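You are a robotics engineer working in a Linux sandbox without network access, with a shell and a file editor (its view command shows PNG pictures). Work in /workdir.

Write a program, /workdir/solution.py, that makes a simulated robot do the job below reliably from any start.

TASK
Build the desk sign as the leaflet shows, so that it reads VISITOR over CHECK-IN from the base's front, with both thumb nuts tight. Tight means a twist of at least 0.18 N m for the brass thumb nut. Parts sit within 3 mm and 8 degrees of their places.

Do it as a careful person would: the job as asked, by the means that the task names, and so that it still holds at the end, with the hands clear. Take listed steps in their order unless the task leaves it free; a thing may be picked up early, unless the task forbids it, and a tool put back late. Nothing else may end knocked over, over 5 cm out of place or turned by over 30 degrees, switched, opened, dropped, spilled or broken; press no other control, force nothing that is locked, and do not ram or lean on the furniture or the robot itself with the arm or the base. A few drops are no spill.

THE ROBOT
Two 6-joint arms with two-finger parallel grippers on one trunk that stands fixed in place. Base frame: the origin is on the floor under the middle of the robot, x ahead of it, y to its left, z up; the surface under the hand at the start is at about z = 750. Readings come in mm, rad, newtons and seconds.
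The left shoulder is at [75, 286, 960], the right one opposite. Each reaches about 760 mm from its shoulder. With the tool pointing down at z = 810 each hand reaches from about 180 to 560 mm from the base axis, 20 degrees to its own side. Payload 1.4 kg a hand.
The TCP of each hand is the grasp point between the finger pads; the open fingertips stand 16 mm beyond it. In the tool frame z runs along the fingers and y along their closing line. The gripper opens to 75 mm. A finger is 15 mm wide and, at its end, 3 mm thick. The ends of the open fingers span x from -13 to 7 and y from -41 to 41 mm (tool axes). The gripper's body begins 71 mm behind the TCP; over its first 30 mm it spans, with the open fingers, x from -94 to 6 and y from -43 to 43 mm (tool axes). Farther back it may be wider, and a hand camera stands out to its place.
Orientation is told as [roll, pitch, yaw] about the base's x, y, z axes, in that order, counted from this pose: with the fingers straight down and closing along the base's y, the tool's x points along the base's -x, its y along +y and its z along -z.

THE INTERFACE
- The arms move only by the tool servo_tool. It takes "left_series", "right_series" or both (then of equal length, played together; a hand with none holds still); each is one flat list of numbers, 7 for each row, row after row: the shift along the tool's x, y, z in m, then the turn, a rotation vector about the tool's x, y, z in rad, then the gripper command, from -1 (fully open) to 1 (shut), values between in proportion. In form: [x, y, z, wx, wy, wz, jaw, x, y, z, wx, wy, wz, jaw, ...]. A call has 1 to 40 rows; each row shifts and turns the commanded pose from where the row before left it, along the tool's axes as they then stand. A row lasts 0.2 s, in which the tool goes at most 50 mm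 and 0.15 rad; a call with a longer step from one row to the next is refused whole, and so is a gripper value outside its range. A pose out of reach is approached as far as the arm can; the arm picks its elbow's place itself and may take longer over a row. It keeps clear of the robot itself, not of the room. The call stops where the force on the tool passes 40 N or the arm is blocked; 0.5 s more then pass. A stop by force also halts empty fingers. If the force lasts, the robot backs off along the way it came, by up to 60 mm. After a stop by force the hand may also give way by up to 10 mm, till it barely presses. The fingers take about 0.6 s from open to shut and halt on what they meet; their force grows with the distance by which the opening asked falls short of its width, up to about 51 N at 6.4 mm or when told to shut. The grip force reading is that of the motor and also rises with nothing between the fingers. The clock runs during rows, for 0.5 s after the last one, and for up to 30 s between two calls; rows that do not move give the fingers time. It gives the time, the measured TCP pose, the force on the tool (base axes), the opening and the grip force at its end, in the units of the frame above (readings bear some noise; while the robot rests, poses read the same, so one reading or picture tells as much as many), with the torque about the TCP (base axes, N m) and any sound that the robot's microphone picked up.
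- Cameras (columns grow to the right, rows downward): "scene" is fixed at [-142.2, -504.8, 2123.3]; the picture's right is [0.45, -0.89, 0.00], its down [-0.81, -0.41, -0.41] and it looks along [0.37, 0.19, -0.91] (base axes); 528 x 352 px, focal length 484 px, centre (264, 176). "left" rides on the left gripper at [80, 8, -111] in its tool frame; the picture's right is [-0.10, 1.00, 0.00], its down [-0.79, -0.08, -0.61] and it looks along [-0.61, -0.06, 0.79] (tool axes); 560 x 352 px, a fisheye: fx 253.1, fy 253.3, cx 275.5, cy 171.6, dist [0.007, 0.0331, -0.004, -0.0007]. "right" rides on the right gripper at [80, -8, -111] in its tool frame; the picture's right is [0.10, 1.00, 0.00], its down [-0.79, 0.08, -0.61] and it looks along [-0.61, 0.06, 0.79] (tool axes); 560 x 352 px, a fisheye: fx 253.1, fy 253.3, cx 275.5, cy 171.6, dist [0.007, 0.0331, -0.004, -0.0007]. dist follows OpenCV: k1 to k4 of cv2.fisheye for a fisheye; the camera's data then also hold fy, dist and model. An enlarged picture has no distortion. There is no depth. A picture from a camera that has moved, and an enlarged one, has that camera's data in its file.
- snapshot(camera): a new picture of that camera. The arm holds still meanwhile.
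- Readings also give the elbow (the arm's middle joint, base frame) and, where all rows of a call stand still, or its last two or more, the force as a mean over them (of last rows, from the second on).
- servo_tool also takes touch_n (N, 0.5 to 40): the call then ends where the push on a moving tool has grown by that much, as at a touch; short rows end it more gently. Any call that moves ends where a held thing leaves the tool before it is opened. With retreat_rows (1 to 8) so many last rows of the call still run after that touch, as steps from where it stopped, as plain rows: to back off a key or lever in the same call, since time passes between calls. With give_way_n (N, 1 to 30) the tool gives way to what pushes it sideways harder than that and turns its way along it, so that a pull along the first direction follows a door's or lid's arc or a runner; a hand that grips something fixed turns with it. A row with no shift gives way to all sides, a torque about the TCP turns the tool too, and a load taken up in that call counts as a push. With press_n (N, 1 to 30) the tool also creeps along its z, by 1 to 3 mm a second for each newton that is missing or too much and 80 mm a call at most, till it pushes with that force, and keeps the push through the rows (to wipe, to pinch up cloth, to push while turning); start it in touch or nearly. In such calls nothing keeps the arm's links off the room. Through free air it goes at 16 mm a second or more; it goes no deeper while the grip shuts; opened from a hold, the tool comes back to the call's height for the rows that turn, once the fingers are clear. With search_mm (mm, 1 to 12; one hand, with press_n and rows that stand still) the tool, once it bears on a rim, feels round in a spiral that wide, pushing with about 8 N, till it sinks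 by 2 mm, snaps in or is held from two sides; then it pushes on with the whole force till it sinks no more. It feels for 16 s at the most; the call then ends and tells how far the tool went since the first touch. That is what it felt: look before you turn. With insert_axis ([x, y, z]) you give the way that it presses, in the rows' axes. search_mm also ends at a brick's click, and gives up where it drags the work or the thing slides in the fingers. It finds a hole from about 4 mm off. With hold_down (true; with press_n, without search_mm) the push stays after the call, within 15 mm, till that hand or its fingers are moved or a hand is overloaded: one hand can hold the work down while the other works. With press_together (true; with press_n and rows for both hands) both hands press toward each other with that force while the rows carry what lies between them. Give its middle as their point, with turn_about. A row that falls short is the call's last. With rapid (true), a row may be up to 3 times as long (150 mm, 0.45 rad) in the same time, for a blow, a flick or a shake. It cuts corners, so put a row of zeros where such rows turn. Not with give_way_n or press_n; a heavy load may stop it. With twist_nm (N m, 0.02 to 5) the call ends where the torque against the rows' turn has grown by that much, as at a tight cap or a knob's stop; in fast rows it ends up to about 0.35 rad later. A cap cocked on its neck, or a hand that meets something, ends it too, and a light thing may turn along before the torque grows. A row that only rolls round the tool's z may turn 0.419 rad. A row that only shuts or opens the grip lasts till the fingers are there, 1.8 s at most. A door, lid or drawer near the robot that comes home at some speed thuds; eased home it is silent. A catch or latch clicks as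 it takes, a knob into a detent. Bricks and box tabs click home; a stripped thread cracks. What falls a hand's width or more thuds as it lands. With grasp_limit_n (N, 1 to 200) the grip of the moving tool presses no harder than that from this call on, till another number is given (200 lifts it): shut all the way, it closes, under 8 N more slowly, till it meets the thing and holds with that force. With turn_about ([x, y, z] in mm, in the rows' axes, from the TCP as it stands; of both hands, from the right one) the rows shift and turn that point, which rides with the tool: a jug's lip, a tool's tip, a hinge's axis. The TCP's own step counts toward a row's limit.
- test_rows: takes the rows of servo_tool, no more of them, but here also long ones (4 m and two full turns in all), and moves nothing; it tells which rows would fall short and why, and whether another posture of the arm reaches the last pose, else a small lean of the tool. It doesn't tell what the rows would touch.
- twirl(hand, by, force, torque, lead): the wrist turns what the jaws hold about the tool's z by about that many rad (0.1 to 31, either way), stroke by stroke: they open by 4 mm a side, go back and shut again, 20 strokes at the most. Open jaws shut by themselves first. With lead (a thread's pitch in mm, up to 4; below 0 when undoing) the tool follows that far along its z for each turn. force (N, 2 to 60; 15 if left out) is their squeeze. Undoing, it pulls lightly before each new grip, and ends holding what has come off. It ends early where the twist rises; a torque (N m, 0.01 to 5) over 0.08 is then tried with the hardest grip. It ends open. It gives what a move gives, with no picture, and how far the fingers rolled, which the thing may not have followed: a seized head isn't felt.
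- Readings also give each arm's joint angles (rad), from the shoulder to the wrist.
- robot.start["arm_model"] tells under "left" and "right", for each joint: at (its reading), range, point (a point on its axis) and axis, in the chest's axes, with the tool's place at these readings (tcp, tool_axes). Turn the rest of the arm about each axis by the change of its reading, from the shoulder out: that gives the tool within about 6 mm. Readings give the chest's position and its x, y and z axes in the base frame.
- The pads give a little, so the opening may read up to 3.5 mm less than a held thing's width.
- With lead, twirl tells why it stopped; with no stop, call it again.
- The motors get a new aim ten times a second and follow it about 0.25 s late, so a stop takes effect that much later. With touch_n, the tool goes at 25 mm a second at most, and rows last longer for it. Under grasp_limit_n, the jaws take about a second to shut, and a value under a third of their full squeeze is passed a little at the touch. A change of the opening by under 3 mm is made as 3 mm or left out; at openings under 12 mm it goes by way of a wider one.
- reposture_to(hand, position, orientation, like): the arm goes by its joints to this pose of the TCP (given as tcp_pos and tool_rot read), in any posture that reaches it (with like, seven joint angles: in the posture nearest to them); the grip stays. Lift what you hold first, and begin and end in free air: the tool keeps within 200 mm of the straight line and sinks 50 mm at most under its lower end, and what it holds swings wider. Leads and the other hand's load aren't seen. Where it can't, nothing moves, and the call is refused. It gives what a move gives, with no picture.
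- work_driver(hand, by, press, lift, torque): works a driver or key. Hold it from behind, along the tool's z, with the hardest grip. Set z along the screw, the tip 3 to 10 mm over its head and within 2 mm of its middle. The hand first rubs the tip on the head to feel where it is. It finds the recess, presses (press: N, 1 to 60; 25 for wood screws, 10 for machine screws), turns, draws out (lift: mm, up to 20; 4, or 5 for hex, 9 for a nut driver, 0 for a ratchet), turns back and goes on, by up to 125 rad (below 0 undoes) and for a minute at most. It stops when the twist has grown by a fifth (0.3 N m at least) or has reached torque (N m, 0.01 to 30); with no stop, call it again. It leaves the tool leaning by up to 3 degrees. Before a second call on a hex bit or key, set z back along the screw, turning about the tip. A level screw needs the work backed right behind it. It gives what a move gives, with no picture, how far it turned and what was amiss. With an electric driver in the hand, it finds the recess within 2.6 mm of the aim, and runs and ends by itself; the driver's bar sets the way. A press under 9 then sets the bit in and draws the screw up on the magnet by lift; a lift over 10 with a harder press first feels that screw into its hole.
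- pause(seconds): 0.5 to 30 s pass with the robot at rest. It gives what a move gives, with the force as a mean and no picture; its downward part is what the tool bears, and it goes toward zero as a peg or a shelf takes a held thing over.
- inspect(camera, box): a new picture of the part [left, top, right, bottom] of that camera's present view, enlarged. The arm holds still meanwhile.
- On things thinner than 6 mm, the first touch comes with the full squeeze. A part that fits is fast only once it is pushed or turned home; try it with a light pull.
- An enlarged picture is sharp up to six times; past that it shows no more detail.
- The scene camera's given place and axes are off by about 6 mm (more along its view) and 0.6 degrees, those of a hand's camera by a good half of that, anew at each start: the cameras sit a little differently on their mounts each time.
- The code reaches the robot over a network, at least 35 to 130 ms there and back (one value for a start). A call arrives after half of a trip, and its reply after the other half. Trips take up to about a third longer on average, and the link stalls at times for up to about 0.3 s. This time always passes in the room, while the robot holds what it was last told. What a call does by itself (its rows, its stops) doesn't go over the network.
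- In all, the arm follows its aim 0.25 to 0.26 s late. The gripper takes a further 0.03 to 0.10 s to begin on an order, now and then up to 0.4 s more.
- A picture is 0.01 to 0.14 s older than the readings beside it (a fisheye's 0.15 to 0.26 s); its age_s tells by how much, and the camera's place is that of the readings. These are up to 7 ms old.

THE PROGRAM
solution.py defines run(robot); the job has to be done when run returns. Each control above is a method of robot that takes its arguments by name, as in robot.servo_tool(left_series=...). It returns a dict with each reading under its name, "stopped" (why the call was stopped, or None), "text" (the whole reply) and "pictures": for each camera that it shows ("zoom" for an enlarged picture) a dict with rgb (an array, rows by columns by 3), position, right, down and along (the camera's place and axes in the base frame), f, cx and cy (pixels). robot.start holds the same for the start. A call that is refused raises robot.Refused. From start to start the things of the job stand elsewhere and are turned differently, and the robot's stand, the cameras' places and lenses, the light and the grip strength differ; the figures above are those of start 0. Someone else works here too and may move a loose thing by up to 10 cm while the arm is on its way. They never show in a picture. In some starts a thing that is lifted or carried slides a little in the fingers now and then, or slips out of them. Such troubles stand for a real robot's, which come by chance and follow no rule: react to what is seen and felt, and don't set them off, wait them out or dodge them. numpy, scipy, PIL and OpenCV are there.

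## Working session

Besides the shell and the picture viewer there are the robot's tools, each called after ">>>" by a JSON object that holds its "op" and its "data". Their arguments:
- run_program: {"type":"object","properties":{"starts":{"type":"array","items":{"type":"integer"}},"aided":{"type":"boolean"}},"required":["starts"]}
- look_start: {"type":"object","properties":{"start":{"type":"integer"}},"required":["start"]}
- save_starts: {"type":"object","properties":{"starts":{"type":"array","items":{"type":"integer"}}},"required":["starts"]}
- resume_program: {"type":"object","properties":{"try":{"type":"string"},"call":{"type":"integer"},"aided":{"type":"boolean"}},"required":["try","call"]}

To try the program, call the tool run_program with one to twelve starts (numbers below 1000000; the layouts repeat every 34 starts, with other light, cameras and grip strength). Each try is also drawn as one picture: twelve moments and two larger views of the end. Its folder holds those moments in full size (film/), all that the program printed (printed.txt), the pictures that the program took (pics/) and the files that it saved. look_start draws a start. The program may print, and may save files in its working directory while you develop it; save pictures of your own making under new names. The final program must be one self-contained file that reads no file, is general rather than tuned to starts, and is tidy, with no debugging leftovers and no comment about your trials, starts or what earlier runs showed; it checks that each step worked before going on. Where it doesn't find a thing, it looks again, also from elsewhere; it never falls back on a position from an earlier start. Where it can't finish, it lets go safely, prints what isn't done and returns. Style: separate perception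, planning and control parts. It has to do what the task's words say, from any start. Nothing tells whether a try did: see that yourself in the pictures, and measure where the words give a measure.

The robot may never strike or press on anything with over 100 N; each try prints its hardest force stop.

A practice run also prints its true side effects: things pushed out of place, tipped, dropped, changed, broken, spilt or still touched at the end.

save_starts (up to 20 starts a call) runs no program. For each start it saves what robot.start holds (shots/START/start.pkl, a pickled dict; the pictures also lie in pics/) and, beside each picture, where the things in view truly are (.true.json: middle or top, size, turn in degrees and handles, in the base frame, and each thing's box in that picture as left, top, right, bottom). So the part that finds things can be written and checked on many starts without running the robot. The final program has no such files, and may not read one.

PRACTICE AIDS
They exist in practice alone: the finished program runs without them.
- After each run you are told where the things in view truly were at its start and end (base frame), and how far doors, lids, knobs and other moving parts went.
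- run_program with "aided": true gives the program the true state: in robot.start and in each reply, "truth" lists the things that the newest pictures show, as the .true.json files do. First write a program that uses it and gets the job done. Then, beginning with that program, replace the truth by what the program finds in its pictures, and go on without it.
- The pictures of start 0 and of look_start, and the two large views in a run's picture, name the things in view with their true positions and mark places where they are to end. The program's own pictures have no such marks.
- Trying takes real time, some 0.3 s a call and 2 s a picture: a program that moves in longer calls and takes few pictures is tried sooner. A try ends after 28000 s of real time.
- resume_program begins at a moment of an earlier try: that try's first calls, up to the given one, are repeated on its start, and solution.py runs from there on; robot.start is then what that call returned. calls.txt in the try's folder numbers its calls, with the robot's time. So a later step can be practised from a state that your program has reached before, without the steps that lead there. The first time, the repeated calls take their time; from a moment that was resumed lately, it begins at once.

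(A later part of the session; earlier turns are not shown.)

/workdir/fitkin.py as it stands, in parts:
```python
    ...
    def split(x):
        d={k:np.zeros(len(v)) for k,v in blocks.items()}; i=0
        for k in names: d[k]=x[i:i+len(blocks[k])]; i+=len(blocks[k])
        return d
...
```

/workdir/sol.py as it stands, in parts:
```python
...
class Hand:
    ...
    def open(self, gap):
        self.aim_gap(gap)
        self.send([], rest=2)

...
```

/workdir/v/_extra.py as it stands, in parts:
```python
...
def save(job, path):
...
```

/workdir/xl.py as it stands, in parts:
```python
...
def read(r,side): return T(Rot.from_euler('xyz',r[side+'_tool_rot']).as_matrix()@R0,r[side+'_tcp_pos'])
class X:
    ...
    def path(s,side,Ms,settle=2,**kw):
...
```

View /workdir/v/end_nuts.png

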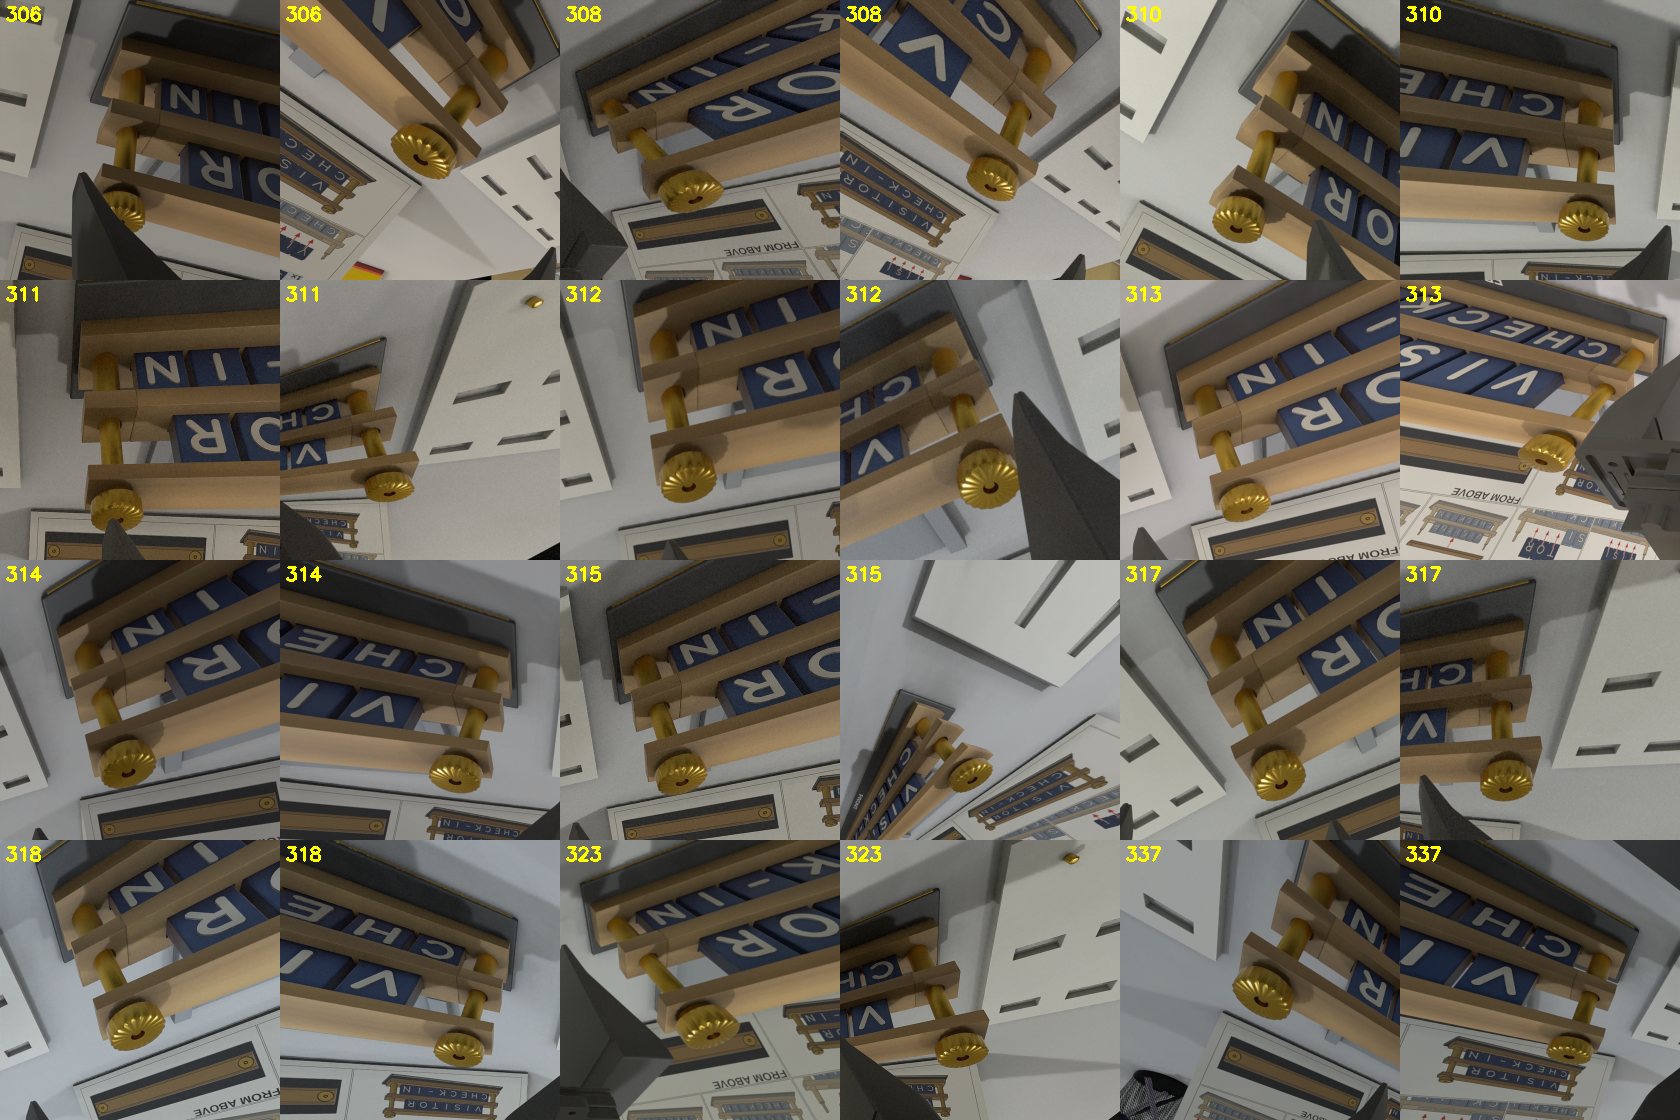

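>>> {"op": "run_program", "data": {"starts": [320,321,322,324,325,326,328,330,331,332,336,339]}}

```text
start 320: the program ran to its end; ended at 2253 s after 1022 calls; force stops 0; side effects: none; picture: runs/051_start320/film.png
truly, at the start (base frame, mm): slotted rail middle [466.0, -250.0, 771.0], turned -89.0 degrees; top rail middle [404.0, -250.0, 769.0], turned -89.0 degrees; letter c tile middle [350.0, 102.0, 779.0], turned -90.0 degrees; letter h tile middle [349.0, -550.0, 779.0], turned -90.0 degrees; letter e tile middle [492.0, 15.0, 774.0], turned -125.0 degrees; letter c tile middle [149.0, -537.0, 774.0], turned 145.0 degrees; letter k tile middle [458.0, -669.0, 774.0], turned 153.0 degrees; dash tile middle [206.0, 134.0, 774.0], turned -123.0 degrees; letter i tile middle [350.0, 50.0, 779.0], turned -90.0 degrees; letter n tile middle [179.0, -488.0, 774.0], turned -15.0 degrees; letter v tile middle [268.0, 215.0, 774.0], turned 91.0 degrees; letter i tile middle [424.0, -602.0, 779.0], turned -90.0 degrees; letter s tile middle [425.0, 102.0, 779.0], turned -90.0 degrees; letter i tile middle [203.0, -248.0, 774.0], turned 0.0 degrees; letter t tile middle [308.0, 204.0, 774.0], turned -129.0 degrees; letter o tile middle [494.0, -620.0, 774.0], turned 142.0 degrees
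truly, at the end (base frame, mm): slotted rail middle [310.0, -249.0, 821.0], turned -90.0 degrees; top rail middle [310.0, -249.0, 875.0], turned -90.0 degrees; letter c tile middle [309.0, -232.0, 789.0], turned -90.0 degrees; letter h tile middle [309.0, -164.0, 789.0], turned -90.0 degrees; letter e tile middle [309.0, -199.0, 789.0], turned -91.0 degrees; letter c tile middle [310.0, -130.0, 789.0], turned -91.0 degrees; letter k tile middle [309.0, -266.0, 789.0], turned -89.0 degrees; dash tile middle [309.0, -300.0, 789.0], turned -90.0 degrees; letter i tile middle [309.0, -334.0, 789.0], turned -90.0 degrees; letter n tile middle [309.0, -368.0, 789.0], turned -89.0 degrees; letter v tile middle [310.0, -147.0, 845.0], turned -90.0 degrees; letter i tile middle [310.0, -249.0, 845.0], turned -91.0 degrees; letter s tile middle [310.0, -215.0, 845.0], turned -90.0 degrees; letter i tile middle [310.0, -181.0, 845.0], turned -90.0 degrees; letter t tile middle [309.0, -283.0, 845.0], turned -90.0 degrees; letter o tile middle [309.0, -317.0, 845.0], turned -90.0 degrees
The sign reads VISITOR over CHECK-IN, and both thumb nuts are tight.

start 321: the program ran to its end; ended at 2217 s after 1008 calls; force stops 0; side effects: none; picture: runs/051_start321/film.png
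truly, at the start (base frame, mm): slotted rail middle [466.0, -150.0, 771.0], turned -90.0 degrees; top rail middle [404.0, -150.0, 769.0], turned -90.0 degrees; letter c tile middle [350.0, 202.0, 779.0], turned -90.0 degrees; letter h tile middle [349.0, -450.0, 779.0], turned -90.0 degrees; letter e tile middle [544.0, 281.0, 774.0], turned 146.0 degrees; letter c tile middle [196.0, -354.0, 756.0], turned -116.0 degrees; letter k tile middle [410.0, -348.0, 774.0], turned 29.0 degrees; dash tile middle [308.0, 303.0, 774.0], turned -4.0 degrees; letter i tile middle [350.0, 150.0, 779.0], turned -90.0 degrees; letter n tile middle [349.0, -398.0, 779.0], turned -90.0 degrees; letter v tile middle [199.0, 57.0, 774.0], turned -25.0 degrees; letter i tile middle [424.0, -502.0, 779.0], turned -90.0 degrees; letter s tile middle [425.0, 202.0, 779.0], turned -90.0 degrees; letter i tile middle [280.0, -600.0, 774.0], turned -98.0 degrees; letter t tile middle [350.0, 98.0, 779.0], turned -90.0 degrees; letter o tile middle [485.0, -367.0, 774.0], turned -167.0 degrees
truly, at the end (base frame, mm): slotted rail middle [309.0, -149.0, 821.0], turned -90.0 degrees; top rail middle [310.0, -148.0, 875.0], turned -90.0 degrees; letter c tile middle [309.0, -132.0, 789.0], turned -91.0 degrees; letter h tile middle [310.0, -64.0, 789.0], turned -90.0 degrees; letter e tile middle [309.0, -98.0, 789.0], turned -91.0 degrees; letter c tile middle [310.0, -30.0, 789.0], turned -91.0 degrees; letter k tile middle [310.0, -166.0, 789.0], turned -90.0 degrees; dash tile middle [309.0, -200.0, 789.0], turned -90.0 degrees; letter i tile middle [309.0, -234.0, 789.0], turned -90.0 degrees; letter n tile middle [309.0, -268.0, 789.0], turned -89.0 degrees; letter v tile middle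 [309.0, -47.0, 845.0], turned -90.0 degrees; letter i tile middle [309.0, -81.0, 845.0], turned -90.0 degrees; letter i tile middle [309.0, -148.0, 845.0], turned -91.0 degrees; letter t tile middle [309.0, -182.0, 845.0], turned -91.0 degrees; letter o tile middle [309.0, -216.0, 845.0], turned -90.0 degrees; letter r tile middle [309.0, -250.0, 845.0], turned -90.0 degrees
The sign reads VISITOR over CHECK-IN, and both thumb nuts are tight.

start 322: the program ran to its end; ended at 2313 s after 1022 calls; force stops 0; side effects: none; picture: runs/051_start322/film.png
truly, at the start (base frame, mm): slotted rail middle [515.0, -99.0, 771.0], turned -88.0 degrees; top rail middle [453.0, -101.0, 769.0], turned -88.0 degrees; letter c tile middle [221.0, 26.0, 774.0], turned -47.0 degrees; letter h tile middle [399.0, -400.0, 779.0], turned -90.0 degrees; letter e tile middle [532.0, 303.0, 774.0], turned -177.0 degrees; letter c tile middle [376.0, -299.0, 774.0], turned 158.0 degrees; letter k tile middle [601.0, -399.0, 774.0], turned 94.0 degrees; dash tile middle [378.0, 343.0, 774.0], turned -83.0 degrees; letter i tile middle [400.0, 200.0, 779.0], turned -90.0 degrees; letter n tile middle [199.0, -501.0, 774.0], turned 153.0 degrees; letter v tile middle [258.0, -53.0, 774.0], turned -14.0 degrees; letter i tile middle [474.0, -452.0, 779.0], turned -90.0 degrees; letter s tile middle [475.0, 252.0, 779.0], turned -90.0 degrees; letter i tile middle [413.0, -510.0, 774.0], turned -146.0 degrees; letter t tile middle [400.0, 148.0, 779.0], turned -90.0 degrees; letter o tile middle [629.0, -486.0, 774.0], turned 0.0 degrees
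truly, at the end (base frame, mm): slotted rail middle [359.0, -99.0, 821.0], turned -90.0 degrees; top rail middle [360.0, -99.0, 875.0], turned -90.0 degrees; letter c tile middle [360.0, 20.0, 789.0], turned -91.0 degrees; letter h tile middle [359.0, -14.0, 789.0], turned -90.0 degrees; letter k tile middle [359.0, -117.0, 789.0], turned -89.0 degrees; dash tile middle [359.0, -150.0, 789.0], turned -90.0 degrees; letter i tile middle [359.0, -184.0, 789.0], turned -90.0 degrees; letter n tile middle [358.0, -218.0, 789.0], turned -90.0 degrees; letter v tile middle [359.0, 3.0, 845.0], turned -91.0 degrees; letter i tile middle [359.0, -31.0, 845.0], turned -91.0 degrees; letter o tile middle [358.0, -167.0, 845.0], turned -90.0 degrees; letter r tile middle [358.0, -201.0, 845.0], turned -90.0 degrees; brass thumb nut middle [360.0, 52.0, 888.0], turned 102.0 degrees; brass thumb nut middle [359.0, -252.0, 888.0], turned 5.0 degrees; letter rack middle [400.0, -400.0, 760.0], turned -90.0 degrees
The sign reads VISITOR over CHECK-IN, and both thumb nuts are tight.

start 324: the program ran to its end; ended at 2285 s after 1006 calls; force stops 0; side effects: none; picture: runs/051_start324/film.png
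truly, at the start (base frame, mm): slotted rail middle [565.0, -199.0, 771.0], turned -87.0 degrees; top rail middle [503.0, -202.0, 769.0], turned -87.0 degrees; letter c tile middle [450.0, 152.0, 779.0], turned -90.0 degrees; letter h tile middle [449.0, -500.0, 779.0], turned -90.0 degrees; letter e tile middle [495.0, 228.0, 774.0], turned -21.0 degrees; letter c tile middle [302.0, -526.0, 774.0], turned 168.0 degrees; letter k tile middle [610.0, -558.0, 774.0], turned 89.0 degrees; dash tile middle [340.0, -211.0, 774.0], turned 96.0 degrees; letter i tile middle [450.0, 100.0, 779.0], turned -90.0 degrees; letter n tile middle [283.0, -329.0, 774.0], turned 40.0 degrees; letter v tile middle [333.0, 48.0, 774.0], turned 158.0 degrees; letter i tile middle [524.0, -552.0, 779.0], turned -90.0 degrees; letter s tile middle [525.0, 152.0, 779.0], turned -90.0 degrees; letter i tile middle [441.0, -400.0, 774.0], turned 177.0 degrees; letter t tile middle [304.0, -55.0, 774.0], turned 100.0 degrees; letter o tile middle [674.0, -580.0, 774.0], turned -95.0 degrees
truly, at the end (base frame, mm): slotted rail middle [409.0, -199.0, 821.0], turned -90.0 degrees; top rail middle [411.0, -199.0, 875.0], turned -90.0 degrees; letter c tile middle [409.0, -182.0, 789.0], turned -90.0 degrees; letter h tile middle [409.0, -114.0, 789.0], turned -90.0 degrees; letter e tile middle [409.0, -149.0, 789.0], turned -90.0 degrees; letter c tile middle [410.0, -80.0, 789.0], turned -91.0 degrees; letter k tile middle [409.0, -217.0, 789.0], turned -89.0 degrees; dash tile middle [409.0, -251.0, 789.0], turned -90.0 degrees; letter i tile middle [409.0, -131.0, 845.0], turned -91.0 degrees; letter n tile middle [409.0, -319.0, 789.0], turned -91.0 degrees; letter v tile middle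 [409.0, -97.0, 845.0], turned -89.0 degrees; letter i tile middle [409.0, -199.0, 845.0], turned -90.0 degrees; letter s tile middle [409.0, -165.0, 845.0], turned -91.0 degrees; letter i tile middle [409.0, -285.0, 789.0], turned -90.0 degrees; letter t tile middle [409.0, -233.0, 845.0], turned -90.0 degrees; letter o tile middle [409.0, -267.0, 845.0], turned -90.0 degrees
The sign reads VISITOR over CHECK-IN, and both thumb nuts are tight.

start 325: the program ran to its end; ended at 2269 s after 1028 calls; force stops 0; side effects: none; picture: runs/051_start325/film.png
truly, at the start (base frame, mm): slotted rail middle [466.0, -150.0, 771.0], turned -90.0 degrees; top rail middle [404.0, -150.0, 769.0], turned -90.0 degrees; letter c tile middle [192.0, 124.0, 756.0], turned -99.0 degrees; letter h tile middle [329.0, -437.0, 779.0], turned -92.0 degrees; letter e tile middle [472.0, 86.0, 774.0], turned -146.0 degrees; letter c tile middle [229.0, -198.0, 774.0], turned 126.0 degrees; letter k tile middle [558.0, -459.0, 774.0], turned -125.0 degrees; dash tile middle [204.0, 81.0, 774.0], turned -155.0 degrees; letter i tile middle [350.0, 150.0, 779.0], turned -90.0 degrees; letter n tile middle [317.0, -600.0, 774.0], turned 163.0 degrees; letter v tile middle [294.0, 275.0, 774.0], turned -169.0 degrees; letter i tile middle [402.0, -491.0, 779.0], turned -92.0 degrees; letter s tile middle [425.0, 202.0, 779.0], turned -90.0 degrees; letter i tile middle [159.0, -489.0, 774.0], turned -104.0 degrees; letter t tile middle [251.0, 307.0, 774.0], turned 70.0 degrees; letter o tile middle [473.0, -349.0, 774.0], turned 153.0 degrees
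truly, at the end (base frame, mm): slotted rail middle [309.0, -148.0, 821.0], turned -90.0 degrees; top rail middle [310.0, -148.0, 875.0], turned -90.0 degrees; letter c tile middle [309.0, -30.0, 789.0], turned -90.0 degrees; letter h tile middle [309.0, -64.0, 789.0], turned -90.0 degrees; letter e tile middle [309.0, -98.0, 789.0], turned -90.0 degrees; letter c tile middle [309.0, -132.0, 789.0], turned -89.0 degrees; letter k tile middle [309.0, -166.0, 789.0], turned -90.0 degrees; dash tile middle [309.0, -200.0, 789.0], turned -90.0 degrees; letter i tile middle [309.0, -234.0, 789.0], turned -90.0 degrees; letter n tile middle [309.0, -268.0, 789.0], turned -89.0 degrees; letter v tile middle [309.0, -46.0, 845.0], turned -90.0 degrees; letter i tile middle [309.0, -80.0, 845.0], turned -91.0 degrees; letter s tile middle [309.0, -114.0, 845.0], turned -90.0 degrees; letter i tile middle [309.0, -148.0, 845.0], turned -91.0 degrees; letter t tile middle [309.0, -182.0, 845.0], turned -90.0 degrees; letter o tile middle [309.0, -216.0, 845.0], turned -91.0 degrees
The sign reads VISITOR over CHECK-IN, and both thumb nuts are tight.

start 326: the program ran to its end; ended at 2430 s after 1045 calls; force stops 0; side effects: none; picture: runs/051_start326/film.png
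truly, at the start (base frame, mm): slotted rail middle [516.0, -146.0, 771.0], turned -93.0 degrees; top rail middle [454.0, -143.0, 769.0], turned -93.0 degrees; letter c tile middle [405.0, 267.0, 774.0], turned 22.0 degrees; letter h tile middle [399.0, -450.0, 779.0], turned -90.0 degrees; letter e tile middle [618.0, 128.0, 774.0], turned -145.0 degrees; letter c tile middle [210.0, -446.0, 774.0], turned -178.0 degrees; letter k tile middle [550.0, -518.0, 774.0], turned -162.0 degrees; dash tile middle [237.0, 233.0, 774.0], turned 49.0 degrees; letter i tile middle [400.0, 150.0, 779.0], turned -90.0 degrees; letter n tile middle [243.0, -208.0, 774.0], turned 121.0 degrees; letter v tile middle [196.0, 1.0, 774.0], turned -49.0 degrees; letter i tile middle [474.0, -502.0, 779.0], turned -90.0 degrees; letter s tile middle [475.0, 202.0, 779.0], turned -90.0 degrees; letter i tile middle [414.0, -352.0, 774.0], turned -32.0 degrees; letter t tile middle [209.0, -119.0, 774.0], turned 46.0 degrees; letter o tile middle [512.0, -341.0, 774.0], turned 174.0 degrees
truly, at the end (base frame, mm): slotted rail middle [359.0, -149.0, 821.0], turned -90.0 degrees; top rail middle [360.0, -148.0, 875.0], turned -90.0 degrees; letter c tile middle [359.0, -132.0, 789.0], turned -90.0 degrees; letter h tile middle [359.0, -64.0, 789.0], turned -89.0 degrees; letter c tile middle [359.0, -30.0, 789.0], turned -91.0 degrees; letter k tile middle [359.0, -166.0, 789.0], turned -89.0 degrees; dash tile middle [359.0, -200.0, 789.0], turned -90.0 degrees; letter i tile middle [359.0, -81.0, 845.0], turned -91.0 degrees; letter n tile middle [359.0, -268.0, 789.0], turned -89.0 degrees; letter v tile middle [359.0, -46.0, 845.0], turned -90.0 degrees; letter i tile middle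 [359.0, -234.0, 789.0], turned -90.0 degrees; letter t tile middle [358.0, -182.0, 845.0], turned -90.0 degrees; letter o tile middle [359.0, -217.0, 845.0], turned -91.0 degrees; letter r tile middle [358.0, -250.0, 845.0], turned -90.0 degrees; brass thumb nut middle [360.0, 3.0, 888.0], turned 165.0 degrees; brass thumb nut middle [359.0, -301.0, 888.0], turned 62.0 degrees
The sign reads VISITOR over CHECK-IN, and both thumb nuts are tight.

start 328: the program ran to its end; ended at 2210 s after 1005 calls; force stops 0; side effects: none; picture: runs/051_start328/film.png
truly, at the start (base frame, mm): slotted rail middle [566.0, -229.0, 771.0], turned -93.0 degrees; top rail middle [505.0, -226.0, 769.0], turned -93.0 degrees; letter c tile middle [276.0, -76.0, 774.0], turned -92.0 degrees; letter h tile middle [449.0, -500.0, 779.0], turned -90.0 degrees; letter e tile middle [546.0, 218.0, 774.0], turned 180.0 degrees; letter c tile middle [272.0, -227.0, 774.0], turned -85.0 degrees; letter k tile middle [591.0, -556.0, 774.0], turned 161.0 degrees; dash tile middle [267.0, -10.0, 774.0], turned -167.0 degrees; letter i tile middle [449.0, 100.0, 779.0], turned -90.0 degrees; letter n tile middle [469.0, -646.0, 774.0], turned 8.0 degrees; letter v tile middle [423.0, 216.0, 774.0], turned 70.0 degrees; letter i tile middle [524.0, -552.0, 779.0], turned -90.0 degrees; letter s tile middle [524.0, 152.0, 779.0], turned -90.0 degrees; letter i tile middle [448.0, -401.0, 774.0], turned 14.0 degrees; letter t tile middle [253.0, 133.0, 774.0], turned 99.0 degrees; letter o tile middle [563.0, -612.0, 774.0], turned -137.0 degrees
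truly, at the end (base frame, mm): slotted rail middle [409.0, -199.0, 821.0], turned -90.0 degrees; top rail middle [410.0, -198.0, 875.0], turned -90.0 degrees; letter c tile middle [409.0, -182.0, 789.0], turned -90.0 degrees; letter h tile middle [409.0, -114.0, 789.0], turned -89.0 degrees; letter e tile middle [409.0, -148.0, 789.0], turned -89.0 degrees; letter c tile middle [409.0, -80.0, 789.0], turned -91.0 degrees; letter k tile middle [409.0, -216.0, 789.0], turned -89.0 degrees; dash tile middle [409.0, -250.0, 789.0], turned -90.0 degrees; letter i tile middle [409.0, -130.0, 845.0], turned -91.0 degrees; letter n tile middle [409.0, -318.0, 789.0], turned -89.0 degrees; letter v tile middle [409.0, -96.0, 845.0], turned -89.0 degrees; letter i tile middle [409.0, -198.0, 845.0], turned -90.0 degrees; letter s tile middle [409.0, -164.0, 845.0], turned -91.0 degrees; letter i tile middle [409.0, -284.0, 789.0], turned -90.0 degrees; letter t tile middle [409.0, -233.0, 845.0], turned -90.0 degrees; letter o tile middle [409.0, -266.0, 845.0], turned -90.0 degrees
The sign reads VISITOR over CHECK-IN, and both thumb nuts are tight.

start 330: the program ran to its end; ended at 2392 s after 1053 calls; force stops 0; side effects: none; picture: runs/051_start330/film.png
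truly, at the start (base frame, mm): slotted rail middle [566.0, -250.0, 771.0], turned -90.0 degrees; top rail middle [504.0, -250.0, 769.0], turned -90.0 degrees; letter c tile middle [394.0, 178.0, 774.0], turned 146.0 degrees; letter h tile middle [449.0, -550.0, 779.0], turned -90.0 degrees; letter e tile middle [524.0, 155.0, 774.0], turned 65.0 degrees; letter c tile middle [369.0, -713.0, 774.0], turned 76.0 degrees; letter k tile middle [521.0, -446.0, 774.0], turned 12.0 degrees; dash tile middle [375.0, 102.0, 779.0], turned -90.0 degrees; letter i tile middle [450.0, 50.0, 779.0], turned -90.0 degrees; letter n tile middle [304.0, -543.0, 774.0], turned 41.0 degrees; letter v tile middle [329.0, -307.0, 774.0], turned -41.0 degrees; letter i tile middle [524.0, -602.0, 779.0], turned -90.0 degrees; letter s tile middle [525.0, 102.0, 779.0], turned -90.0 degrees; letter i tile middle [307.0, -645.0, 774.0], turned 90.0 degrees; letter t tile middle [319.0, -143.0, 774.0], turned 114.0 degrees; letter o tile middle [576.0, -487.0, 774.0], turned 132.0 degrees
truly, at the end (base frame, mm): slotted rail middle [409.0, -249.0, 821.0], turned -90.0 degrees; top rail middle [410.0, -249.0, 875.0], turned -90.0 degrees; letter c tile middle [409.0, -130.0, 789.0], turned -90.0 degrees; letter h tile middle [409.0, -164.0, 789.0], turned -90.0 degrees; letter e tile middle [409.0, -198.0, 789.0], turned -89.0 degrees; letter c tile middle [409.0, -232.0, 789.0], turned -90.0 degrees; letter k tile middle [409.0, -267.0, 789.0], turned -90.0 degrees; dash tile middle [409.0, -300.0, 789.0], turned -90.0 degrees; letter i tile middle [409.0, -334.0, 789.0], turned -91.0 degrees; letter n tile middle [409.0, -368.0, 789.0], turned -89.0 degrees; letter v tile middle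 [409.0, -147.0, 845.0], turned -90.0 degrees; letter i tile middle [408.0, -181.0, 845.0], turned -90.0 degrees; letter s tile middle [409.0, -215.0, 845.0], turned -90.0 degrees; letter i tile middle [409.0, -249.0, 845.0], turned -91.0 degrees; letter t tile middle [409.0, -283.0, 845.0], turned -91.0 degrees; letter o tile middle [409.0, -317.0, 845.0], turned -90.0 degrees
The sign reads VISITOR over CHECK-IN, and both thumb nuts are tight.

start 331: the program ran to its end; ended at 2515 s after 1156 calls; force stops 0; side effects: none; picture: runs/051_start331/film.png
truly, at the start (base frame, mm): slotted rail middle [532.0, -174.0, 771.0], turned -94.0 degrees; top rail middle [470.0, -170.0, 769.0], turned -94.0 degrees; letter c tile middle [295.0, -82.0, 774.0], turned 90.0 degrees; letter h tile middle [399.0, -500.0, 779.0], turned -90.0 degrees; letter e tile middle [430.0, 218.0, 774.0], turned 129.0 degrees; letter c tile middle [267.0, -614.0, 774.0], turned -92.0 degrees; letter k tile middle [549.0, -374.0, 774.0], turned 37.0 degrees; dash tile middle [262.0, 190.0, 774.0], turned 172.0 degrees; letter i tile middle [400.0, 100.0, 779.0], turned -90.0 degrees; letter n tile middle [272.0, -312.0, 774.0], turned 113.0 degrees; letter v tile middle [250.0, -3.0, 774.0], turned -13.0 degrees; letter i tile middle [474.0, -552.0, 779.0], turned -90.0 degrees; letter s tile middle [475.0, 152.0, 779.0], turned -90.0 degrees; letter i tile middle [204.0, -443.0, 774.0], turned -156.0 degrees; letter t tile middle [362.0, 271.0, 774.0], turned 166.0 degrees; letter o tile middle [593.0, -492.0, 774.0], turned 70.0 degrees
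truly, at the end (base frame, mm): slotted rail middle [360.0, -199.0, 821.0], turned -90.0 degrees; top rail middle [361.0, -199.0, 875.0], turned 90.0 degrees; letter c tile middle [360.0, -80.0, 789.0], turned -90.0 degrees; letter h tile middle [359.0, -114.0, 789.0], turned -90.0 degrees; letter e tile middle [359.0, -148.0, 789.0], turned -90.0 degrees; letter c tile middle [359.0, -182.0, 789.0], turned -90.0 degrees; letter k tile middle [359.0, -216.0, 789.0], turned -90.0 degrees; dash tile middle [359.0, -250.0, 789.0], turned -90.0 degrees; letter i tile middle [359.0, -131.0, 845.0], turned -90.0 degrees; letter n tile middle [359.0, -318.0, 789.0], turned -89.0 degrees; letter v tile middle [359.0, -97.0, 845.0], turned -90.0 degrees; letter i tile middle [359.0, -199.0, 845.0], turned -90.0 degrees; letter s tile middle [359.0, -165.0, 845.0], turned -91.0 degrees; letter i tile middle [359.0, -284.0, 789.0], turned -90.0 degrees; letter t tile middle [359.0, -233.0, 845.0], turned -90.0 degrees; letter o tile middle [359.0, -267.0, 845.0], turned -90.0 degrees
The sign reads VISITOR over CHECK-IN, and both thumb nuts are tight.

start 332: the program ran to its end; ended at 2353 s after 1038 calls; force stops 0; side effects: none; picture: runs/051_start332/film.png
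truly, at the start (base frame, mm): slotted rail middle [516.0, -250.0, 771.0], turned -90.0 degrees; top rail middle [454.0, -250.0, 769.0], turned -90.0 degrees; letter c tile middle [223.0, 113.0, 774.0], turned 163.0 degrees; letter h tile middle [405.0, -541.0, 779.0], turned -86.0 degrees; letter e tile middle [614.0, 46.0, 774.0], turned 136.0 degrees; letter c tile middle [256.0, -189.0, 774.0], turned -150.0 degrees; letter k tile middle [521.0, -660.0, 774.0], turned 69.0 degrees; dash tile middle [409.0, 159.0, 774.0], turned 65.0 degrees; letter i tile middle [400.0, 50.0, 779.0], turned -90.0 degrees; letter n tile middle [257.0, -343.0, 774.0], turned 109.0 degrees; letter v tile middle [221.0, -243.0, 774.0], turned 65.0 degrees; letter i tile middle [483.0, -588.0, 779.0], turned -86.0 degrees; letter s tile middle [475.0, 102.0, 779.0], turned -90.0 degrees; letter i tile middle [373.0, -706.0, 774.0], turned -43.0 degrees; letter t tile middle [258.0, -52.0, 774.0], turned 45.0 degrees; letter o tile middle [608.0, -626.0, 774.0], turned -8.0 degrees
truly, at the end (base frame, mm): slotted rail middle [360.0, -249.0, 821.0], turned -90.0 degrees; top rail middle [360.0, -248.0, 875.0], turned -90.0 degrees; letter c tile middle [359.0, -232.0, 789.0], turned -91.0 degrees; letter h tile middle [359.0, -164.0, 789.0], turned -91.0 degrees; letter e tile middle [359.0, -198.0, 789.0], turned -90.0 degrees; letter c tile middle [359.0, -130.0, 789.0], turned -91.0 degrees; letter k tile middle [359.0, -266.0, 789.0], turned -90.0 degrees; dash tile middle [359.0, -300.0, 789.0], turned -89.0 degrees; letter i tile middle [359.0, -334.0, 789.0], turned -91.0 degrees; letter n tile middle [359.0, -368.0, 789.0], turned -89.0 degrees; letter v tile middle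 [359.0, -147.0, 845.0], turned -90.0 degrees; letter i tile middle [360.0, -180.0, 845.0], turned -91.0 degrees; letter s tile middle [360.0, -214.0, 845.0], turned -90.0 degrees; letter i tile middle [359.0, -249.0, 845.0], turned -90.0 degrees; letter t tile middle [360.0, -282.0, 845.0], turned -91.0 degrees; letter o tile middle [360.0, -317.0, 845.0], turned -90.0 degrees
The sign reads VISITOR over CHECK-IN, and both thumb nuts are tight.

start 336: the program ran to its end; ended at 2279 s after 972 calls; force stops 0; side effects: none; picture: runs/051_start336/film.png
truly, at the start (base frame, mm): slotted rail middle [566.0, -200.0, 771.0], turned -90.0 degrees; top rail middle [504.0, -200.0, 769.0], turned -90.0 degrees; letter c tile middle [450.0, 152.0, 779.0], turned -90.0 degrees; letter h tile middle [458.0, -491.0, 779.0], turned -91.0 degrees; letter e tile middle [604.0, 137.0, 774.0], turned -19.0 degrees; letter c tile middle [309.0, -547.0, 774.0], turned 175.0 degrees; letter k tile middle [534.0, -441.0, 779.0], turned -91.0 degrees; dash tile middle [405.0, 195.0, 774.0], turned 6.0 degrees; letter i tile middle [450.0, 100.0, 779.0], turned -90.0 degrees; letter n tile middle [415.0, -647.0, 774.0], turned 88.0 degrees; letter v tile middle [311.0, -61.0, 774.0], turned 3.0 degrees; letter i tile middle [532.0, -545.0, 779.0], turned -91.0 degrees; letter s tile middle [525.0, 152.0, 779.0], turned -90.0 degrees; letter i tile middle [263.0, -225.0, 774.0], turned -106.0 degrees; letter t tile middle [322.0, 170.0, 774.0], turned -50.0 degrees; letter o tile middle [605.0, -565.0, 774.0], turned 5.0 degrees
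truly, at the end (base frame, mm): slotted rail middle [408.0, -199.0, 821.0], turned -90.0 degrees; top rail middle [409.0, -199.0, 875.0], turned -90.0 degrees; letter h tile middle [408.0, -114.0, 789.0], turned -91.0 degrees; letter e tile middle [408.0, -148.0, 789.0], turned -89.0 degrees; letter c tile middle [408.0, -182.0, 789.0], turned -90.0 degrees; letter k tile middle [408.0, -217.0, 789.0], turned -89.0 degrees; dash tile middle [408.0, -250.0, 789.0], turned -90.0 degrees; letter n tile middle [408.0, -319.0, 789.0], turned -89.0 degrees; letter i tile middle [407.0, -199.0, 845.0], turned -90.0 degrees; letter s tile middle [407.0, -165.0, 845.0], turned -91.0 degrees; letter i tile middle [408.0, -285.0, 789.0], turned -90.0 degrees; letter t tile middle [407.0, -233.0, 845.0], turned -89.0 degrees; letter o tile middle [407.0, -267.0, 845.0], turned -90.0 degrees; letter r tile middle [408.0, -301.0, 845.0], turned -90.0 degrees; brass thumb nut middle [408.0, -47.0, 888.0], turned -40.0 degrees; brass thumb nut middle [409.0, -351.0, 888.0], turned -157.0 degrees
The sign reads VISITOR over CHECK-IN, and both thumb nuts are tight.

start 339: the program ran to its end; ended at 2529 s after 1118 calls; force stops 0; side effects: none; picture: runs/051_start339/film.png
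truly, at the start (base frame, mm): slotted rail middle [515.0, -250.0, 771.0], turned -93.0 degrees; top rail middle [453.0, -247.0, 769.0], turned -93.0 degrees; letter c tile middle [391.0, 87.0, 779.0], turned -86.0 degrees; letter h tile middle [399.0, -550.0, 779.0], turned -90.0 degrees; letter e tile middle [533.0, 86.0, 774.0], turned -9.0 degrees; letter c tile middle [192.0, -431.0, 774.0], turned -143.0 degrees; letter k tile middle [548.0, -618.0, 774.0], turned -84.0 degrees; dash tile middle [369.0, 176.0, 774.0], turned 86.0 degrees; letter i tile middle [395.0, 35.0, 779.0], turned -86.0 degrees; letter n tile middle [182.0, -617.0, 774.0], turned 86.0 degrees; letter v tile middle [215.0, 27.0, 774.0], turned -170.0 degrees; letter i tile middle [474.0, -602.0, 779.0], turned -90.0 degrees; letter s tile middle [466.0, 92.0, 779.0], turned -86.0 degrees; letter i tile middle [240.0, -439.0, 774.0], turned -26.0 degrees; letter t tile middle [398.0, -17.0, 779.0], turned -86.0 degrees; letter o tile middle [588.0, -581.0, 774.0], turned -45.0 degrees
truly, at the end (base frame, mm): slotted rail middle [361.0, -249.0, 821.0], turned -90.0 degrees; top rail middle [361.0, -248.0, 875.0], turned -90.0 degrees; letter c tile middle [361.0, -232.0, 789.0], turned -90.0 degrees; letter h tile middle [361.0, -164.0, 789.0], turned -90.0 degrees; letter e tile middle [361.0, -198.0, 789.0], turned -90.0 degrees; letter c tile middle [361.0, -130.0, 789.0], turned -92.0 degrees; letter k tile middle [360.0, -266.0, 789.0], turned -90.0 degrees; dash tile middle [360.0, -300.0, 789.0], turned -90.0 degrees; letter i tile middle [361.0, -181.0, 845.0], turned -90.0 degrees; letter n tile middle [360.0, -368.0, 789.0], turned -90.0 degrees; letter v tile middle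 [361.0, -147.0, 845.0], turned -90.0 degrees; letter i tile middle [361.0, -248.0, 845.0], turned -91.0 degrees; letter s tile middle [361.0, -215.0, 845.0], turned -90.0 degrees; letter i tile middle [360.0, -334.0, 789.0], turned -91.0 degrees; letter t tile middle [360.0, -282.0, 845.0], turned -90.0 degrees; letter o tile middle [360.0, -316.0, 845.0], turned -91.0 degrees
The sign reads VISITOR over CHECK-IN, and both thumb nuts are tight.
```

```bash
cd /workdir && md5sum solution.py runs/050_start306/solution.py runs/051_start320/solution.py; wc -l solution.py; ls runs | grep '^051'; ls runs/051_start320; ls runs/051_start320/film; for d in runs/051_start*; do echo "== $d"; tail -n 3 $d/printed.txt; done
```

```text
48bbbe17513091b87f8d101ca4c6655e  solution.py
48bbbe17513091b87f8d101ca4c6655e  runs/050_start306/solution.py
48bbbe17513091b87f8d101ca4c6655e  runs/051_start320/solution.py
3483 solution.py
051_start320
051_start321
051_start322
051_start324
051_start325
051_start326
051_start328
051_start330
051_start331
051_start332
051_start336
051_start339
calls.txt
film
film.png
pics
printed.txt
solution.py
00_0s.png
01_50s.png
02_133s.png
03_220s.png
04_358s.png
05_550s.png
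06_767s.png
07_1012s.png
08_1246s.png
09_1542s.png
10_1896s.png
11_2253s.png
== runs/051_start320
The sign reads VISITOR over CHECK-IN, and both thumb nuts are tight.
== runs/051_start321
The sign reads VISITOR over CHECK-IN, and both thumb nuts are tight.
== runs/051_start322
The sign reads VISITOR over CHECK-IN, and both thumb nuts are tight.
== runs/051_start324
The sign reads VISITOR over CHECK-IN, and both thumb nuts are tight.
== runs/051_start325
The sign reads VISITOR over CHECK-IN, and both thumb nuts are tight.
== runs/051_start326
The sign reads VISITOR over CHECK-IN, and both thumb nuts are tight.
== runs/051_start328
The sign reads VISITOR over CHECK-IN, and both thumb nuts are tight.
== runs/051_start330
The sign reads VISITOR over CHECK-IN, and both thumb nuts are tight.
== runs/051_start331
The sign reads VISITOR over CHECK-IN, and both thumb nuts are tight.
== runs/051_start332
The sign reads VISITOR over CHECK-IN, and both thumb nuts are tight.
== runs/051_start336
The sign reads VISITOR over CHECK-IN, and both thumb nuts are tight.
== runs/051_start339
The sign reads VISITOR over CHECK-IN, and both thumb nuts are tight.
```

```bash
cd /workdir && python - <<'E'
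import glob,os,re,json
from PIL import Image, ImageDraw
ds=sorted(glob.glob('runs/051_start*'))
print(Image.open(ds[0]+'/film.png').size, Image.open(sorted(glob.glob(ds[0]+'/film/*'))[-1]).size)
for d in ds:
    ps=sorted(glob.glob(d+'/pics/*.png'), key=lambda p:int(os.path.basename(p).split('_')[0]))
    ns=[int(os.path.basename(p).split('_')[0]) for p in ps]
    g=[(ns[i-1],os.path.basename(ps[i])) for i in range(1,len(ps)) if ns[i]-ns[i-1]>70]
    print(d,len(ps),g,[os.path.basename(p) for p in ps[-4:]], len(open(d+'/printed.txt').read().splitlines()))
E
```

```text
(1280, 1000) (640, 400)
runs/051_start320 203 [(826, '943_zoom.png'), (973, '1085_zoom.png')] ['960_zoom.png', '963_zoom.png', '973_right.png', '1085_zoom.png'] 1
runs/051_start321 201 [(831, '941_zoom.png'), (970, '1069_zoom.png')] ['956_zoom.png', '959_zoom.png', '970_left.png', '1069_zoom.png'] 1
runs/051_start322 208 [(814, '924_zoom.png'), (958, '1084_zoom.png')] ['942_zoom.png', '945_zoom.png', '958_left.png', '1084_zoom.png'] 1
runs/051_start324 188 [(777, '880_zoom.png'), (932, '1070_zoom.png')] ['904_zoom.png', '918_zoom.png', '932_right.png', '1070_zoom.png'] 1
runs/051_start325 209 [(838, '951_zoom.png'), (983, '1089_zoom.png')] ['970_zoom.png', '973_zoom.png', '983_right.png', '1089_zoom.png'] 1
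runs/051_start326 204 [(804, '927_zoom.png'), (984, '1108_zoom.png')] ['965_zoom.png', '968_zoom.png', '984_left.png', '1108_zoom.png'] 1
runs/051_start328 192 [(772, '887_zoom.png'), (920, '1009_right.png')] ['907_zoom.png', '920_right.png', '1009_right.png', '1067_zoom.png'] 1
runs/051_start330 221 [(844, '947_zoom.png'), (1006, '1115_zoom.png')] ['991_zoom.png', '994_zoom.png', '1006_right.png', '1115_zoom.png'] 1
runs/051_start331 279 [(976, '1084_zoom.png'), (1113, '1220_zoom.png')] ['1099_zoom.png', '1102_zoom.png', '1113_right.png', '1220_zoom.png'] 1
runs/051_start332 202 [(849, '960_zoom.png'), (995, '1102_zoom.png')] ['978_zoom.png', '982_zoom.png', '995_right.png', '1102_zoom.png'] 1
runs/051_start336 189 [(780, '886_zoom.png'), (918, '1034_zoom.png')] ['901_zoom.png', '905_zoom.png', '918_right.png', '1034_zoom.png'] 1
runs/051_start339 241 [(927, '1049_zoom.png'), (1079, '1183_zoom.png')] ['1062_zoom.png', '1065_zoom.png', '1079_right.png', '1183_zoom.png'] 1
```

View /workdir/runs/051_start320/film.png

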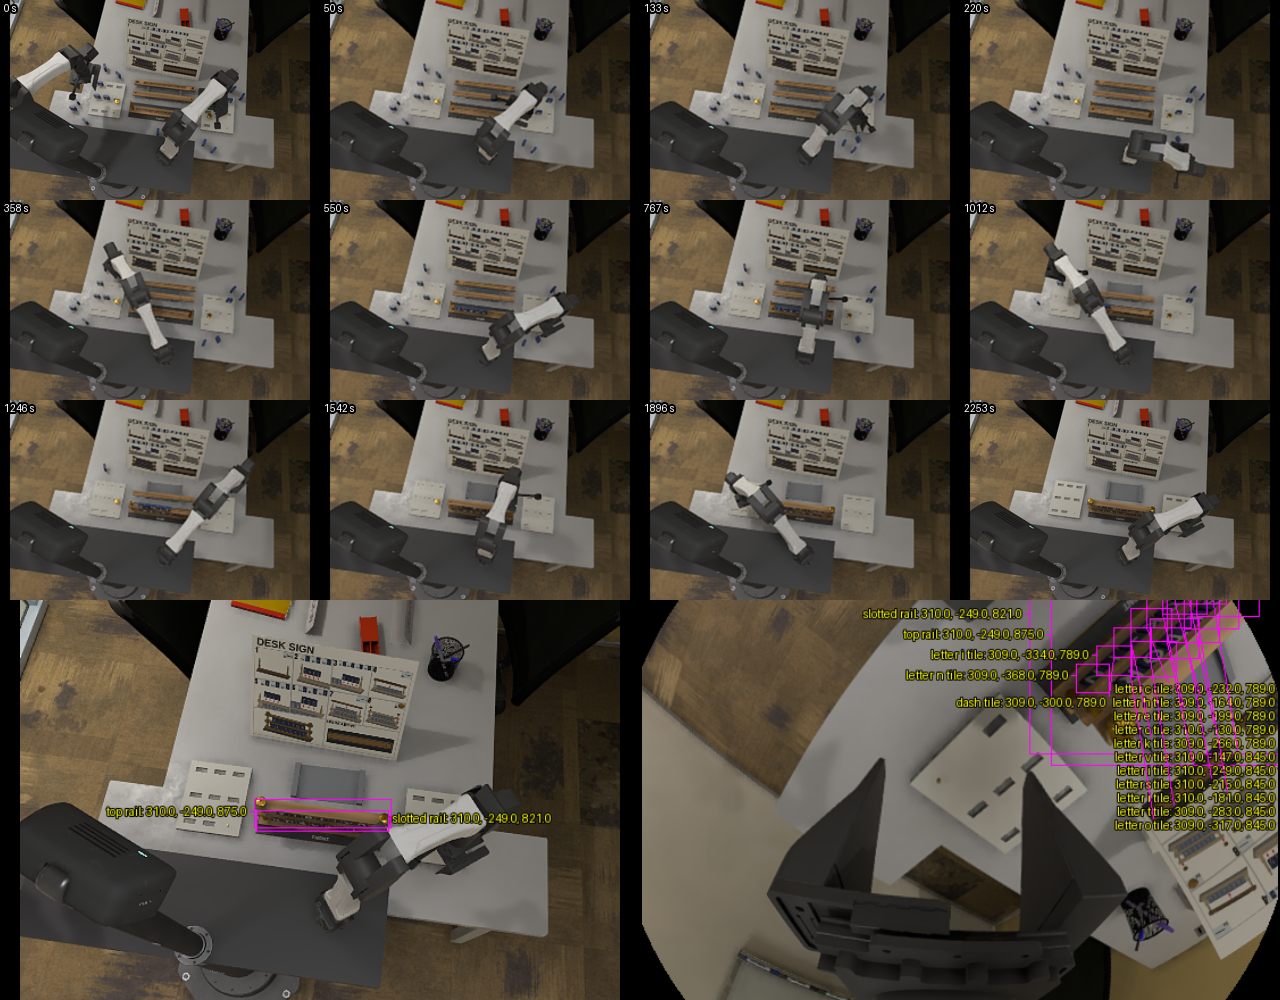

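```bash
cd /workdir && python - <<'E'
import glob,os
from PIL import Image, ImageDraw
ds=sorted(glob.glob('runs/051_start*'))
M=Image.new('RGB',(4*480,3*300))
N=Image.new('RGB',(6*300,4*230))
k=0
for j,d in enumerate(ds):
    im=Image.open(sorted(glob.glob(d+'/film/*'))[-1]).convert('RGB').resize((480,300),Image.LANCZOS)
    ImageDraw.Draw(im).text((4,4),d[-3:],fill=(255,255,0))
    M.paste(im,((j%4)*480,(j//4)*300))
    ps=sorted(glob.glob(d+'/pics/*.png'), key=lambda p:int(os.path.basename(p).split('_')[0]))
    ns=[int(os.path.basename(p).split('_')[0]) for p in ps]
    g=[ps[i] for i in range(1,len(ps)) if ns[i]-ns[i-1]>70]
    for p in (g[0],ps[-1]):
        im=Image.open(p).convert('RGB'); im.thumbnail((300,230))
        ImageDraw.Draw(im).text((4,4),d[-3:]+' '+os.path.basename(p),fill=(255,255,0))
        N.paste(im,((k%6)*300,(k//6)*230)); k+=1
M.save('/tmp/end051.png'); N.save('/tmp/nuts051.png')
E
```

```text
(no output)
```

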